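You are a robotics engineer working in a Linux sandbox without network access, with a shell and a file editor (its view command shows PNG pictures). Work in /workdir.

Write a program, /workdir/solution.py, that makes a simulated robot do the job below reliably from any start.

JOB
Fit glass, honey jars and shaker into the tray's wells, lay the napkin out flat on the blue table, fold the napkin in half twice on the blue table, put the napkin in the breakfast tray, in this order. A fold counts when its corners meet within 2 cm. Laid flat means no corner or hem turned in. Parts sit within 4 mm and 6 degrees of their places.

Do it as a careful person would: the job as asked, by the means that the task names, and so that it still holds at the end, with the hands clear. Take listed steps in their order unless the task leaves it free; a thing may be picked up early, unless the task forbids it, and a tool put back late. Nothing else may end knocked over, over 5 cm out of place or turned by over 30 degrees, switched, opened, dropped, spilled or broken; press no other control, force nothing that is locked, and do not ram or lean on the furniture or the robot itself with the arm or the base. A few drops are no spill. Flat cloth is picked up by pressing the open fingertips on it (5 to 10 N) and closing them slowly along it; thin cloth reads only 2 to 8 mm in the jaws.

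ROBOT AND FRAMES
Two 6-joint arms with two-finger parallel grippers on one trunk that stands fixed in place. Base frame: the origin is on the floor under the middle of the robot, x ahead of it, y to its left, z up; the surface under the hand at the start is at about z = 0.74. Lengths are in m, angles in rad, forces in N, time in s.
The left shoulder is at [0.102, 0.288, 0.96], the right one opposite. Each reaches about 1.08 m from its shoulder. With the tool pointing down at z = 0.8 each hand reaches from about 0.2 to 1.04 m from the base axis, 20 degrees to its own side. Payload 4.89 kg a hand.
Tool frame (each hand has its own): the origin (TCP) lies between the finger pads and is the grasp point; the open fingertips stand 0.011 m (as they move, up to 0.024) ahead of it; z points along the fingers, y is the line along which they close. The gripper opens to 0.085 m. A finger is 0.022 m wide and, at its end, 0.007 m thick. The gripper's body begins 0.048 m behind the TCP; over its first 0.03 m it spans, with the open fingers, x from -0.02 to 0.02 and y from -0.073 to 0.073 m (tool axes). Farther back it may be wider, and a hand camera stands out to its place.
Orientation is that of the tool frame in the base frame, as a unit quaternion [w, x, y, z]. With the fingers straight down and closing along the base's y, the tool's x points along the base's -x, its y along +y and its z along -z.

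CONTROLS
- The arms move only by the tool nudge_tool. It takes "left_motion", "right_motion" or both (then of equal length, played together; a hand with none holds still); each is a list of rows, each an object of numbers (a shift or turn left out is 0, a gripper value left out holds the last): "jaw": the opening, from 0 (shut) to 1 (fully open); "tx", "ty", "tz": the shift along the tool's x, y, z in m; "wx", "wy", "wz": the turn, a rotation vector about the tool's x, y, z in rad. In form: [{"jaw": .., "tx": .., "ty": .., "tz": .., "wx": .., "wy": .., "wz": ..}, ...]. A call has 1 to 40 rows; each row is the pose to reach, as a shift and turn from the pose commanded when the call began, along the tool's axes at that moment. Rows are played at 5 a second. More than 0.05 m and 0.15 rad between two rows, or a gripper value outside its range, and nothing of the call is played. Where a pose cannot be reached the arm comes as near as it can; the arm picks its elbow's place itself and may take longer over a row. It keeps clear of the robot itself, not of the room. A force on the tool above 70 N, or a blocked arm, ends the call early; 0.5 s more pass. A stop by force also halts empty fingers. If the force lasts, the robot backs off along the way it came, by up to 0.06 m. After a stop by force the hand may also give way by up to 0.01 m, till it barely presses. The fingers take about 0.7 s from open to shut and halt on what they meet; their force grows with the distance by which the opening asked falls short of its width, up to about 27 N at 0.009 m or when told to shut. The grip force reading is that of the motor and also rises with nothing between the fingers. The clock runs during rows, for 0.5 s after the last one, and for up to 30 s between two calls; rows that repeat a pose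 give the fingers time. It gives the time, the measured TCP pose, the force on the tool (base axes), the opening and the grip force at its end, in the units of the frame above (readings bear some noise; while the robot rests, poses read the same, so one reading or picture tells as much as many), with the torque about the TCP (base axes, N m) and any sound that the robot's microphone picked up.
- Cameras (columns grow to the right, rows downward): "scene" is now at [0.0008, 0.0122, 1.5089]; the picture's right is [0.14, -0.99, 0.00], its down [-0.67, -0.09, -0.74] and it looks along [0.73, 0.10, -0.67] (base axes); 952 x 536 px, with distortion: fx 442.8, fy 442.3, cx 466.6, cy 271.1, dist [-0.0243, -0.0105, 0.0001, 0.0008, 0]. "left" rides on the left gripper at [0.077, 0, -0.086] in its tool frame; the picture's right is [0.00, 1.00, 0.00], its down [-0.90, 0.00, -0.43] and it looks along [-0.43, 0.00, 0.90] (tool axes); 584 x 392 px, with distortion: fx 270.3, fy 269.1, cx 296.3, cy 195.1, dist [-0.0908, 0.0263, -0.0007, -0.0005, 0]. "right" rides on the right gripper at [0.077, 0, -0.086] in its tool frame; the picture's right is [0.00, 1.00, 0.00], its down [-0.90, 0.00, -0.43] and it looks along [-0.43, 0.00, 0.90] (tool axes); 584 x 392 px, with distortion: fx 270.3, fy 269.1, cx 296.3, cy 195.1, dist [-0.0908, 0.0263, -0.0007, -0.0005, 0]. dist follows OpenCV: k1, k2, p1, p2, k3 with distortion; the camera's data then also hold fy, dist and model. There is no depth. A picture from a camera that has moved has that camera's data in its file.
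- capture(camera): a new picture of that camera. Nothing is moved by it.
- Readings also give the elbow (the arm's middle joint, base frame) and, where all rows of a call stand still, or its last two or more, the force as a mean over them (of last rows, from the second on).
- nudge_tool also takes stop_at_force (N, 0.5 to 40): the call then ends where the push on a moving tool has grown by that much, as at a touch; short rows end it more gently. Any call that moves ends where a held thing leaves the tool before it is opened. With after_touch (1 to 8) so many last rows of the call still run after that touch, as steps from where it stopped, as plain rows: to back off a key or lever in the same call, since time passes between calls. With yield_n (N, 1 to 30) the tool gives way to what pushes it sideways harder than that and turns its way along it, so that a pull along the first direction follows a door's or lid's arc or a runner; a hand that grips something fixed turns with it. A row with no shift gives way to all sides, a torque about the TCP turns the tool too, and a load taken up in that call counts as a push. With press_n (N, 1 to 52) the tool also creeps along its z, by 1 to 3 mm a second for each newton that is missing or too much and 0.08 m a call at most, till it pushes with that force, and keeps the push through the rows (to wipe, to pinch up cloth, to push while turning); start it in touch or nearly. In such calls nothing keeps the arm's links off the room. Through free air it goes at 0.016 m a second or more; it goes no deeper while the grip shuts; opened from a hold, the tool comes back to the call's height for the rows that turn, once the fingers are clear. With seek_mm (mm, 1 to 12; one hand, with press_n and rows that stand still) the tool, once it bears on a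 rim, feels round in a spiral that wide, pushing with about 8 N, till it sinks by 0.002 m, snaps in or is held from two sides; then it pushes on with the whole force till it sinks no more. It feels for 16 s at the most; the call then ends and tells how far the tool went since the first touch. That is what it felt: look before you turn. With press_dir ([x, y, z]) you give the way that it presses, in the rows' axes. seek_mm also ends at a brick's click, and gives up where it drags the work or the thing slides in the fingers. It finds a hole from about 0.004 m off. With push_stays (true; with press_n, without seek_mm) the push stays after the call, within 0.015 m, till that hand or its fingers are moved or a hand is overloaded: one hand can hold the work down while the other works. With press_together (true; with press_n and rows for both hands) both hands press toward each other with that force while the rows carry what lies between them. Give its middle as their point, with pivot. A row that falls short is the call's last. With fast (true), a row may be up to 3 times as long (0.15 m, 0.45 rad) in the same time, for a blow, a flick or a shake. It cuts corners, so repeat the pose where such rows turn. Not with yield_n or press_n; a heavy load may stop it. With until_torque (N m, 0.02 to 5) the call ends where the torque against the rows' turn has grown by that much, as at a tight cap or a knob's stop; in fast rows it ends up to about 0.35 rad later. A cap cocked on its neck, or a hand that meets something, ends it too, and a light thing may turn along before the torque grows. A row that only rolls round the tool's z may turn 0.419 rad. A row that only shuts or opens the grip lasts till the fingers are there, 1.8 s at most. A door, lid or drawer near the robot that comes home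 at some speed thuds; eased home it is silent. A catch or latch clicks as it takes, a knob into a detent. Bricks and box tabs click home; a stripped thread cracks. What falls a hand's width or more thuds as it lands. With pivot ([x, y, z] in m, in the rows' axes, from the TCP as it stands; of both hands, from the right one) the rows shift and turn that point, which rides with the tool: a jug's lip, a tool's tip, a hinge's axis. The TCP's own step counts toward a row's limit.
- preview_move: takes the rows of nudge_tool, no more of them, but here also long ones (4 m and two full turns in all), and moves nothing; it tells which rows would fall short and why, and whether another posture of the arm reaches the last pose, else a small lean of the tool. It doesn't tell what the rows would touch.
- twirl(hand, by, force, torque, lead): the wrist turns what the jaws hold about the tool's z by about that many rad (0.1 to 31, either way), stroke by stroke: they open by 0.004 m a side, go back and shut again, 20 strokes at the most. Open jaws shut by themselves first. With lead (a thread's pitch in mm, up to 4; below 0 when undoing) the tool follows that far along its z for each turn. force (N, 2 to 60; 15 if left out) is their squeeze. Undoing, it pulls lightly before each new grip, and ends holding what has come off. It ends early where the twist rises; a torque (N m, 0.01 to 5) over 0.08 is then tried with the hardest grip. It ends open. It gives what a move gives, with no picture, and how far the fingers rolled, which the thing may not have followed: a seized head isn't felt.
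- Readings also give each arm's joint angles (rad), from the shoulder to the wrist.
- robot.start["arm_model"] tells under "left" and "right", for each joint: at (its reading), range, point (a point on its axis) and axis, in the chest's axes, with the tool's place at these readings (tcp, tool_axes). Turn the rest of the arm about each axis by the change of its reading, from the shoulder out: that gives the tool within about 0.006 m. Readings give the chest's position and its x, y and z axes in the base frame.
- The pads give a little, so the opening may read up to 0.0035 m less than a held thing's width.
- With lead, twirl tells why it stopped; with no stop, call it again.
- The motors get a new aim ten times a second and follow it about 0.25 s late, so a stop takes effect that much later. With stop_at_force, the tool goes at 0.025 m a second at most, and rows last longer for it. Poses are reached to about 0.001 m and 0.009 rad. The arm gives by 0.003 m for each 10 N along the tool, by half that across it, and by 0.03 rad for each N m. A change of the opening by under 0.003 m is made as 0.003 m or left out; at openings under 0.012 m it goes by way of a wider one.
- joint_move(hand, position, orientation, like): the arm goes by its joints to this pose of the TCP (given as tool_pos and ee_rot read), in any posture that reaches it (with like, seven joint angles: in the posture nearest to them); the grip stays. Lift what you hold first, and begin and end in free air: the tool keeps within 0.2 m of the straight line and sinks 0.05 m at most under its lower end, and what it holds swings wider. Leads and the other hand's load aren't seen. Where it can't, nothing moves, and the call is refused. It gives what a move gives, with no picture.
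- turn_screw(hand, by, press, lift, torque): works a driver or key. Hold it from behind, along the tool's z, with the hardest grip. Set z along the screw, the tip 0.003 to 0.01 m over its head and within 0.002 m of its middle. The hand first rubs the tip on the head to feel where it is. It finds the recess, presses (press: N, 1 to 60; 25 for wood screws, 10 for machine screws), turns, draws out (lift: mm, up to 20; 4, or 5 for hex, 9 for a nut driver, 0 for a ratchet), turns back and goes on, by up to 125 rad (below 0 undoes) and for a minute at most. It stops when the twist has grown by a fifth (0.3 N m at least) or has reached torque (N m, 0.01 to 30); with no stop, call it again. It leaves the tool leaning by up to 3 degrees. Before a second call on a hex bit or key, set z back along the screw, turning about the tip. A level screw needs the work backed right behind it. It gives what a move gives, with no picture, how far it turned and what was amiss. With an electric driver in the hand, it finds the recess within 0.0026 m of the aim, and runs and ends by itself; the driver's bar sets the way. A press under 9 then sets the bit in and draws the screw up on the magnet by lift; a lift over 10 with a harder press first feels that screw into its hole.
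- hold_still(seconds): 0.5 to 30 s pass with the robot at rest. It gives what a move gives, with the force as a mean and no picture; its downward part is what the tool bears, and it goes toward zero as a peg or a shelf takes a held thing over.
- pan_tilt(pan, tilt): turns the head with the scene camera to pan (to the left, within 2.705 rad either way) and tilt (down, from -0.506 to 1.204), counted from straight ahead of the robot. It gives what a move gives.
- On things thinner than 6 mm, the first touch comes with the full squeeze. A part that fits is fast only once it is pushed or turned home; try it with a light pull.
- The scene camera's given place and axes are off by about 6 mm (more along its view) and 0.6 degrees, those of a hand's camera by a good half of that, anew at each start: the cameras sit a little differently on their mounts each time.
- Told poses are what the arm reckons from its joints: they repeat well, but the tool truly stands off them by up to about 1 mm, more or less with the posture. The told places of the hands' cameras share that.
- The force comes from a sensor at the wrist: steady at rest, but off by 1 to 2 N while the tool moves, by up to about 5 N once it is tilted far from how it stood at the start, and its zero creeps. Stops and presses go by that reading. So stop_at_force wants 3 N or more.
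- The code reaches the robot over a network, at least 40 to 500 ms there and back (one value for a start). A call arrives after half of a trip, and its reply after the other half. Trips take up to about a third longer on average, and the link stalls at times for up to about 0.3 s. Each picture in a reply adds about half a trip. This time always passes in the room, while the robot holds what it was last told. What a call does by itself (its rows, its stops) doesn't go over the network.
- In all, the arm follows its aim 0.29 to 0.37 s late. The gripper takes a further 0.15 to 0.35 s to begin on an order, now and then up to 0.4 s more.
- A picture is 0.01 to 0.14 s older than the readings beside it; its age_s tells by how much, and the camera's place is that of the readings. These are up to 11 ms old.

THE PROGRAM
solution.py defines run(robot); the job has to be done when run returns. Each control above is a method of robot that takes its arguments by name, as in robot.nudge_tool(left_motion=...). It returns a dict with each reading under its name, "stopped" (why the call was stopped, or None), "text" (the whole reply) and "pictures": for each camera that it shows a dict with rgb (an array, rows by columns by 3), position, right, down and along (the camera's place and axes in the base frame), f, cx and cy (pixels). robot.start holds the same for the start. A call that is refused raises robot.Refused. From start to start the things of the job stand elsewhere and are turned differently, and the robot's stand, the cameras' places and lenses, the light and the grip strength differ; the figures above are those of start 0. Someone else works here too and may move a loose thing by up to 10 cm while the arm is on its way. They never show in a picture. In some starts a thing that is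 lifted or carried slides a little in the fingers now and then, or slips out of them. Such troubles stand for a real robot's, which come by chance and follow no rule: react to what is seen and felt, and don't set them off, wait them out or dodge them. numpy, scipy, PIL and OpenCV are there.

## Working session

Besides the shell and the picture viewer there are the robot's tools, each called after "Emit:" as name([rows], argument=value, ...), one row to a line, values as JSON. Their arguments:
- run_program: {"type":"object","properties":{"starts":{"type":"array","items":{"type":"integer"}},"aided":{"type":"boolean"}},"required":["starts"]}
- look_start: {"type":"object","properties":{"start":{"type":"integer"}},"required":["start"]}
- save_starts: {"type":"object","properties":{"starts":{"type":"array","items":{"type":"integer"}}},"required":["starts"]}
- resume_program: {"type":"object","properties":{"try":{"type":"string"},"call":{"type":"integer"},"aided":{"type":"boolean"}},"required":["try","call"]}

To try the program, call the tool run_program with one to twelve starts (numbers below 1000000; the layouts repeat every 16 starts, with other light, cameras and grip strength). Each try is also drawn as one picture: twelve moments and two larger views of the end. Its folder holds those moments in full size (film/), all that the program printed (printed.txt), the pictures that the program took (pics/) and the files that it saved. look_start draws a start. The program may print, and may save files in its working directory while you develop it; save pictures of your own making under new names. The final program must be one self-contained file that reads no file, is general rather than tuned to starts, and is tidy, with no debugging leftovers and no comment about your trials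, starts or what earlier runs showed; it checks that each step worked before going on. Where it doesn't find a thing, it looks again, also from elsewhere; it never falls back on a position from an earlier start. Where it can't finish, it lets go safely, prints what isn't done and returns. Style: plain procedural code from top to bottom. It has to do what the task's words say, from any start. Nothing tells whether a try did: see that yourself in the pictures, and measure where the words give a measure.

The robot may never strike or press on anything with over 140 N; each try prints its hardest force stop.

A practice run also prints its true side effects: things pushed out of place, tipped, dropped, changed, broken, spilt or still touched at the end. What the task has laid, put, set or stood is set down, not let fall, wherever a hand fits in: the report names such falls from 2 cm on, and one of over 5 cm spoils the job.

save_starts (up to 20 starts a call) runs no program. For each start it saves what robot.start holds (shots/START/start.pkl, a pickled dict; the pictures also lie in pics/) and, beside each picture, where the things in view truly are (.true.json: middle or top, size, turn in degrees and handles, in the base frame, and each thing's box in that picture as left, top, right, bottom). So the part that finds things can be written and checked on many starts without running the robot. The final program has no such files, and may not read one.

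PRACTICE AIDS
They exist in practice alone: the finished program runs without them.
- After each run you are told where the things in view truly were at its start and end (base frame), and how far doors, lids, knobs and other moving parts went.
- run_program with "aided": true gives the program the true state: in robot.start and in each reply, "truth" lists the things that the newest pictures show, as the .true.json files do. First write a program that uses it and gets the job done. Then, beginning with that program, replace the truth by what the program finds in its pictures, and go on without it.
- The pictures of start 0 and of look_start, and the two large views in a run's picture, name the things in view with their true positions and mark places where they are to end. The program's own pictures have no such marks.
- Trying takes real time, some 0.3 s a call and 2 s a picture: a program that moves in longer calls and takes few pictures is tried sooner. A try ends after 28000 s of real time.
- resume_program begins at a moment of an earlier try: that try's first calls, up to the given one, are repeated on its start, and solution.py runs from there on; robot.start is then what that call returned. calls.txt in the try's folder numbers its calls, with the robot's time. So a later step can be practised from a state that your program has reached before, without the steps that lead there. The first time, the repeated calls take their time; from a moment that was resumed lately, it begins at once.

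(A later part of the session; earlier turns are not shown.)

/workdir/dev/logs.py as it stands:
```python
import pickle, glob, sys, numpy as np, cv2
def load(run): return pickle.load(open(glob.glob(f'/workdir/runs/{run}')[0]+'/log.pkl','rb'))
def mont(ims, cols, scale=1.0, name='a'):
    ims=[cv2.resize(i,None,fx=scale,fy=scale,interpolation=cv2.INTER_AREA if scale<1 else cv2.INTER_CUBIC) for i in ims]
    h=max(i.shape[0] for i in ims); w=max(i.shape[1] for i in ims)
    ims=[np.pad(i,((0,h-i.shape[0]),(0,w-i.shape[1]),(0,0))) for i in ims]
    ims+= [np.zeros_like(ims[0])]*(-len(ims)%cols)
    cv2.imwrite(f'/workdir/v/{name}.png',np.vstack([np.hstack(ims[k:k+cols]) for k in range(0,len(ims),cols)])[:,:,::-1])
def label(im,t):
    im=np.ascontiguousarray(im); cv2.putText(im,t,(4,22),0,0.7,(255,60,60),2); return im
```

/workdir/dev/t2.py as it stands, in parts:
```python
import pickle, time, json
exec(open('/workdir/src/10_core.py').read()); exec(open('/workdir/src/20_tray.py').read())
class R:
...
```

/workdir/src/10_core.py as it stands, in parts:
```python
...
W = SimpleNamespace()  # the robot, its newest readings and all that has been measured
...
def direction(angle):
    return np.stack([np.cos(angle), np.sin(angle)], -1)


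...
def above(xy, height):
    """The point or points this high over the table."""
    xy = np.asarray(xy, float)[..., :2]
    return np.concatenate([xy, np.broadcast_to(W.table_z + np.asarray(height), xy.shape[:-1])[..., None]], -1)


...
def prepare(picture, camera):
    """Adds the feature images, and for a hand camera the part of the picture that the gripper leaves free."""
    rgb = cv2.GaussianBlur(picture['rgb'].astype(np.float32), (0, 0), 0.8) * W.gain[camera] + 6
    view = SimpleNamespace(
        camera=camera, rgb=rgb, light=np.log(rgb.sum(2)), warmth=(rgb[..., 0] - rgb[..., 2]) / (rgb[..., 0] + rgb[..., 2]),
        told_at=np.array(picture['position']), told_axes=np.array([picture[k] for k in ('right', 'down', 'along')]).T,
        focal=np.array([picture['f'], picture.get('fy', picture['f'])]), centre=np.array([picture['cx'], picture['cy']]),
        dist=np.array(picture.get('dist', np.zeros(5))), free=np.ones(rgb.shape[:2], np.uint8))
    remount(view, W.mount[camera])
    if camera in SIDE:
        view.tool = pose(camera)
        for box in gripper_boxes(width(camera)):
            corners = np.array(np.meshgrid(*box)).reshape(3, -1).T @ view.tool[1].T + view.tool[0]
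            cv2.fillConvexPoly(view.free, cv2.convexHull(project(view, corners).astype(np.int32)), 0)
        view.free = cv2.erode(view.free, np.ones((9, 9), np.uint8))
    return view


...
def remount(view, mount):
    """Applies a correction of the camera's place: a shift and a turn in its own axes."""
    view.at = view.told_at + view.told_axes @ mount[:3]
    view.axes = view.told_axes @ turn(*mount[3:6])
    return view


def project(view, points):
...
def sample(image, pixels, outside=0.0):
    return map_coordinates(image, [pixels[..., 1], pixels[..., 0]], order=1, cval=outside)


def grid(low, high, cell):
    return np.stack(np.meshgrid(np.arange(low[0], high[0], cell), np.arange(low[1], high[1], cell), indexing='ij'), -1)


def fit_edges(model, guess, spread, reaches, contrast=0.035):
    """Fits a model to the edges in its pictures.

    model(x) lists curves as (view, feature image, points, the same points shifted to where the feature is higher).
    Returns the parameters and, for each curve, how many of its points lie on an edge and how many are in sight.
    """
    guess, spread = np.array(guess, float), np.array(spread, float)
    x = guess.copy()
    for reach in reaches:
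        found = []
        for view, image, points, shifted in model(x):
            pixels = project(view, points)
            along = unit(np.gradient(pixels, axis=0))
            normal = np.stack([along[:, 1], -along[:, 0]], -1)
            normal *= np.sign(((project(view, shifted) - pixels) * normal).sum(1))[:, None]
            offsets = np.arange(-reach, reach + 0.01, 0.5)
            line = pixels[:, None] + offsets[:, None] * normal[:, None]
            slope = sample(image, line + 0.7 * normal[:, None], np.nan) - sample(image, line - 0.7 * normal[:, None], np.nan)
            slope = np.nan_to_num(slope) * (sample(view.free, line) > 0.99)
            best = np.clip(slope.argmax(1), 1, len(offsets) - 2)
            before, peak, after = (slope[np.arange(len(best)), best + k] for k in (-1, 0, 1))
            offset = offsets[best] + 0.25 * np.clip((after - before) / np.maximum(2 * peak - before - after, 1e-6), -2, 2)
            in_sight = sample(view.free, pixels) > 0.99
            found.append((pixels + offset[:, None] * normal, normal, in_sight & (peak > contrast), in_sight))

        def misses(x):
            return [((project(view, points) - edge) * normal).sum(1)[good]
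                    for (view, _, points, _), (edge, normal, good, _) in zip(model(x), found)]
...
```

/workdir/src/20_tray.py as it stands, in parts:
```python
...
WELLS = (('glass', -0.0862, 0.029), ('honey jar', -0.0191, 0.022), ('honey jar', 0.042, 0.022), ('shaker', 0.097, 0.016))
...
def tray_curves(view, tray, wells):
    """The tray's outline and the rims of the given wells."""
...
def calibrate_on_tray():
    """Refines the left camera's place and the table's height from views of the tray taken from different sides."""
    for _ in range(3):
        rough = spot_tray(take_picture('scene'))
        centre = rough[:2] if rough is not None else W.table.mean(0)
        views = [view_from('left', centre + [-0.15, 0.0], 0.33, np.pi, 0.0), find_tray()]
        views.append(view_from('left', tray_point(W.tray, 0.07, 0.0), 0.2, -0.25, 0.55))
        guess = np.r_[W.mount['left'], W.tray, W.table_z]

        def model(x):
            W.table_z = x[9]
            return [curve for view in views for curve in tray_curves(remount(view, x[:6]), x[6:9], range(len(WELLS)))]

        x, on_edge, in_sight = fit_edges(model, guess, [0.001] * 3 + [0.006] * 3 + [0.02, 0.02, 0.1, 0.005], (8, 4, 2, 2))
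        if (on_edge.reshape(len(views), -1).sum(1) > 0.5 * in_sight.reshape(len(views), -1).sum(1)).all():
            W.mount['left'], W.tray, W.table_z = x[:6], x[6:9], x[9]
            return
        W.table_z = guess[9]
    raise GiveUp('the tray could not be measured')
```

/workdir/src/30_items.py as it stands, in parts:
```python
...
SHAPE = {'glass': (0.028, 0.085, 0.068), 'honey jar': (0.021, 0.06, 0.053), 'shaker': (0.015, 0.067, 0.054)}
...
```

View /workdir/v/a.png

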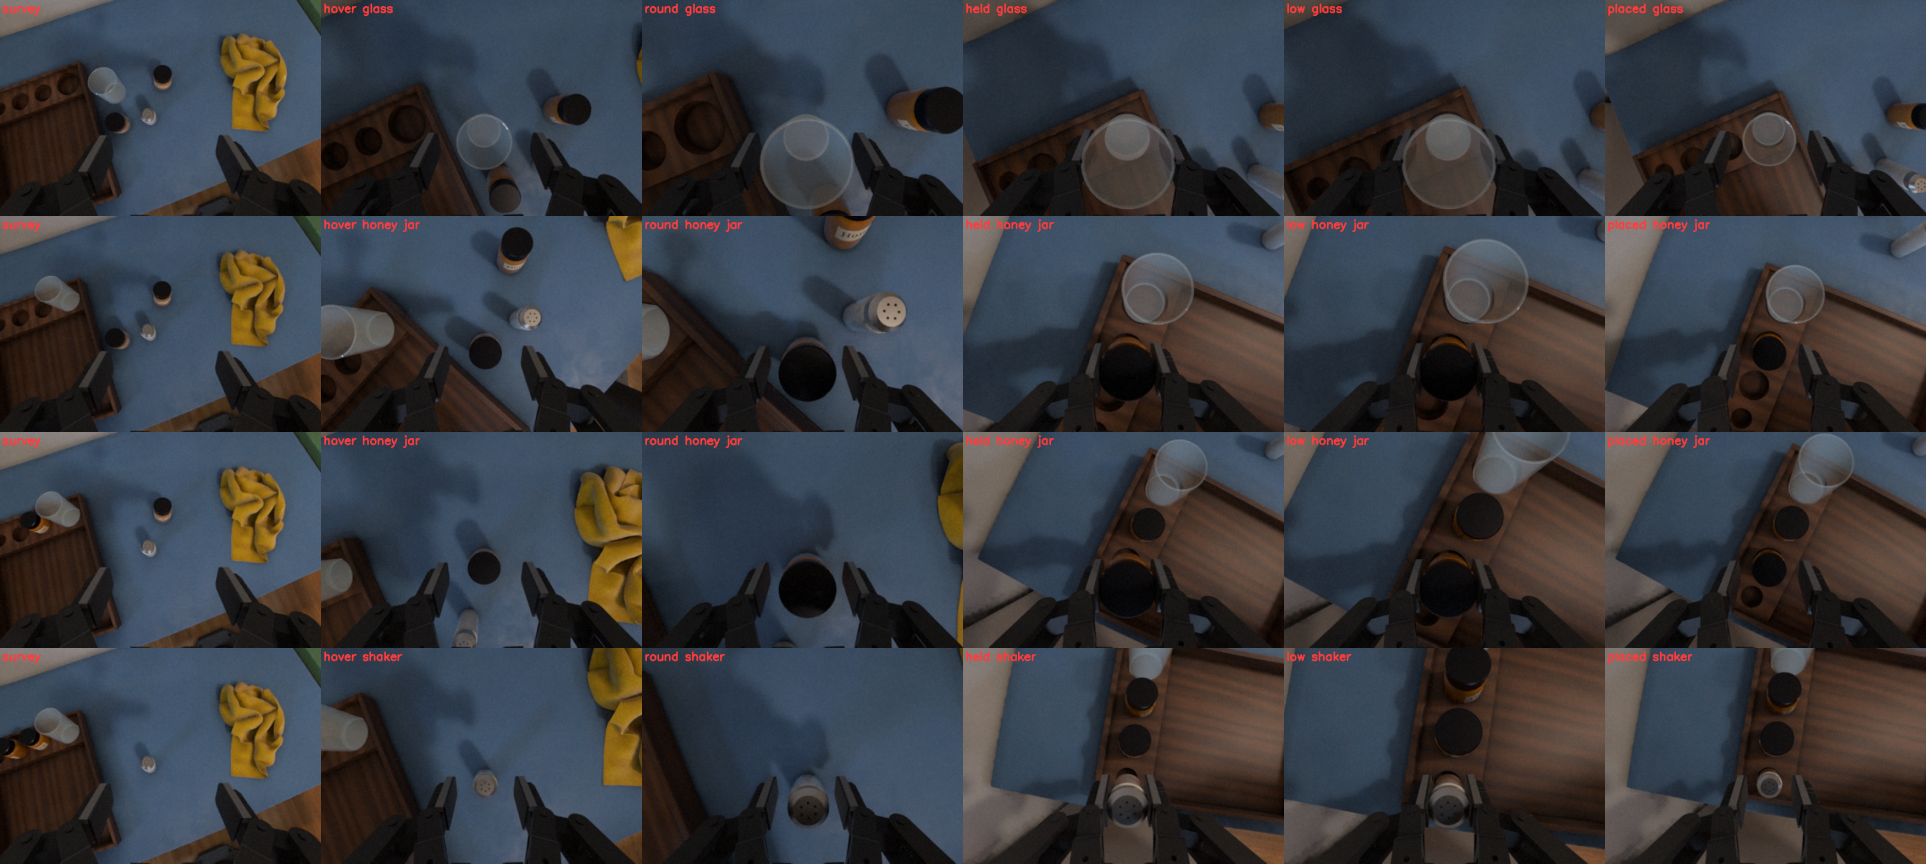

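```bash
cd /workdir; python3 - <<'E'
import sys; sys.path.insert(0,'/workdir/dev')
from logs import *
ims=[]
for s in range(4):
    L=load(f'014_start{s}')
    for tag in ('hover shaker','round shaker','held shaker','held honey jar','held glass'):
        e=[e for e in L if e['tag']==tag][0]; im=cv2.convertScaleAbs(e['pic']['rgb'],alpha=1.5)
        ims.append(cv2.resize(im[190:390,195:395],None,fx=1.8,fy=1.8,interpolation=cv2.INTER_CUBIC))
mont(ims,5)
E
```

```text
(no output)
```

View /workdir/v/a.png

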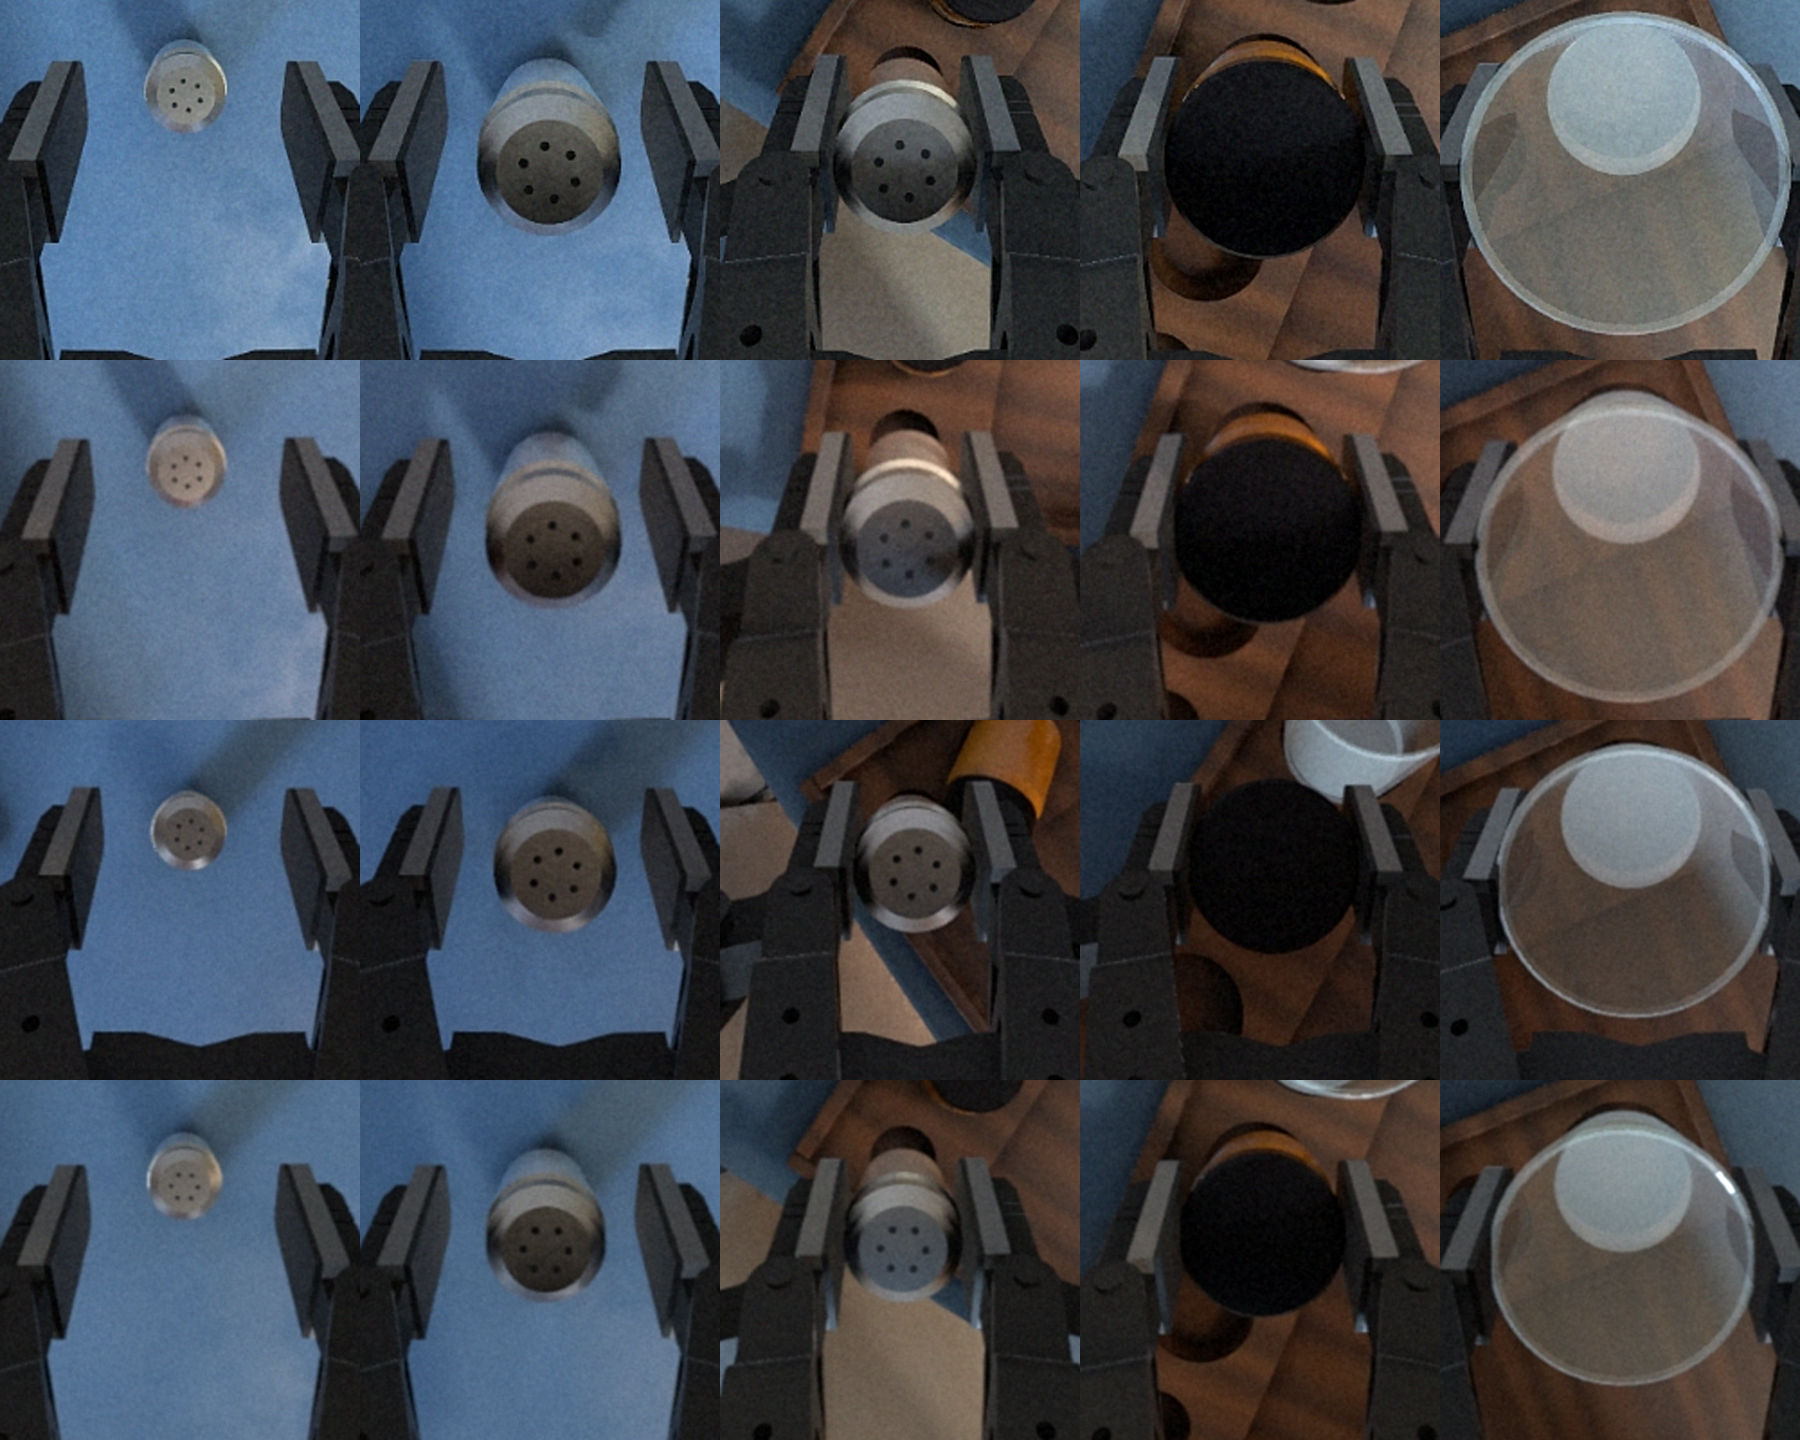

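```bash
cd /workdir; python3 - <<'E'
s=open('src/10_core.py').read()
s=s.replace("""            slope = sample(image, line + 0.7 * normal[:, None], np.nan) - sample(image, line - 0.7 * normal[:, None], np.nan)
            slope = np.nan_to_num(slope) * (sample(view.free, line) > 0.99)
""","""            slope = edge_strength(view, image, line, normal[:, None])
""")
s=s.replace('''def fit_edges(''','''def edge_strength(view, image, pixels, normal):
    """How much the feature grows across each pixel; for a colour image, how much the colour changes."""
    steps = [sample(layer, pixels + 0.7 * normal, np.nan) - sample(layer, pixels - 0.7 * normal, np.nan)
             for layer in np.moveaxis(np.atleast_3d(image), 2, 0)]
    strength = steps[0] if len(steps) == 1 else np.sqrt(np.mean(np.square(steps), 0))
    return np.nan_to_num(strength) * (sample(view.free, pixels) > 0.99)


def fit_edges(''')
s=s.replace("camera=camera, rgb=rgb, light=np.log(rgb.sum(2)), warmth=","camera=camera, rgb=rgb, colour=np.log(rgb), light=np.log(rgb.sum(2)), pallor=np.log(rgb.min(2)),\n        warmth=")
open('src/10_core.py','w').write(s)
s=open('src/20_tray.py').read()
s=s.replace("[0.001] * 3 + [0.006] * 3 + [0.02, 0.02, 0.1, 0.005]","[3e-4, 3e-4, 1e-5, 0.004, 0.004, 0.004, 0.02, 0.02, 0.1, 0.005]")
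open('src/20_tray.py','w').write(s)
E
cat > dev/off.py <<'E'
import glob, sys, time
sys.path.insert(0,'/workdir/dev')
from logs import *
for f in sorted(glob.glob('/workdir/src/[1-8]*.py')): exec(open(f).read())
def restore(e, **over):
    vars(W).update(e['state']); vars(W).update(over); W.now=e['now']
    return prepare(e['pic'], e['camera'])
NAMES={'juice glass': 'glass', 'honey jar': 'honey jar', 'salt shaker': 'shaker'}
def items_of(e): return [(NAMES[t['name']], np.array(t['centre'][:2]), t['foot_top_z'][0], t['tilt']) for t in e['truth'] if t['name'] in NAMES]
E
cat > dev/t4.py <<'E'
exec(open('/workdir/dev/off.py').read())
import pickle
cal={}
for s in range(4):
    L=load(f'014_start{s}'); first=[i for i,e in enumerate(L) if e['tag']][0]
    es=[e for e in L[first-4:first] if e['camera']=='left']; views=[restore(e) for e in es]
    guess=np.r_[W.mount['left'],W.tray,0.74]
    def model(x):
        W.table_z = x[9]
        return [curve for view in views for curve in tray_curves(remount(view, x[:6]), x[6:9], range(len(WELLS)))]
    x,on,tot=fit_edges(model,guess,[3e-4, 3e-4, 1e-5, 0.004, 0.004, 0.004, 0.02, 0.02, 0.1, 0.005],(8,4,2,2))
    print(s,x.round(4),on.reshape(3,-1).sum(1),tot.reshape(3,-1).sum(1)); cal[s]=x
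pickle.dump(cal,open('/workdir/v/cal014.pkl','wb'))
ims=[]
for kind in SHAPE:
  for s in range(4):
    L=load(f'014_start{s}'); x=cal[s]
    e=[e for e in L if e['tag']=='round '+kind][0]; v=restore(e,mount={'left':x[:6]},table_z=x[9])
    xy=min((q for k,q,_,_ in items_of(e) if k==kind),key=lambda q:np.linalg.norm(q-v.tool[0][:2]))
    cells=xy+grid((-0.033,-0.033),(0.033,0.033),0.00015)
    uv=project(v,above(cells,SHAPE[kind][1])).astype(np.float32); im=cv2.convertScaleAbs(cv2.remap(e['pic']['rgb'],uv[...,0],uv[...,1],cv2.INTER_CUBIC),alpha=1.7)
    for r in {'glass':(0.0283,0.0268),'honey jar':(0.0198,),'shaker':(0.0093,0.0132)}[kind]:
        for a in np.linspace(0,6.28,40): cv2.circle(im,tuple(np.round(220+r/0.00015*direction(a)).astype(int)),1,(0,255,0),-1)
    ims.append(im)
mont(ims,4)
E
python3 dev/t4.py
```

```text
0 [-3.000e-04  3.500e-03  4.500e-03  1.300e-03  4.400e-03  8.000e-04
  8.773e-01  4.225e-01  5.000e-04  7.399e-01] [271 251 216] [271 253 219]
1 [ 2.000e-04 -1.600e-03  0.000e+00  6.000e-04 -6.000e-04  8.800e-03
  8.233e-01  4.206e-01  1.700e-03  7.391e-01] [277 245 213] [278 245 220]
2 [-2.300e-03 -4.000e-04 -7.600e-03  2.600e-03 -2.200e-03 -6.000e-04
  9.295e-01  4.258e-01  2.960e-02  7.397e-01] [257 245 215] [266 246 219]
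3 [-6.000e-04 -4.600e-03 -1.500e-03 -5.000e-04  3.400e-03  5.300e-03
  8.712e-01  4.246e-01 -2.220e-02  7.402e-01] [267 244 211] [269 244 220]
```

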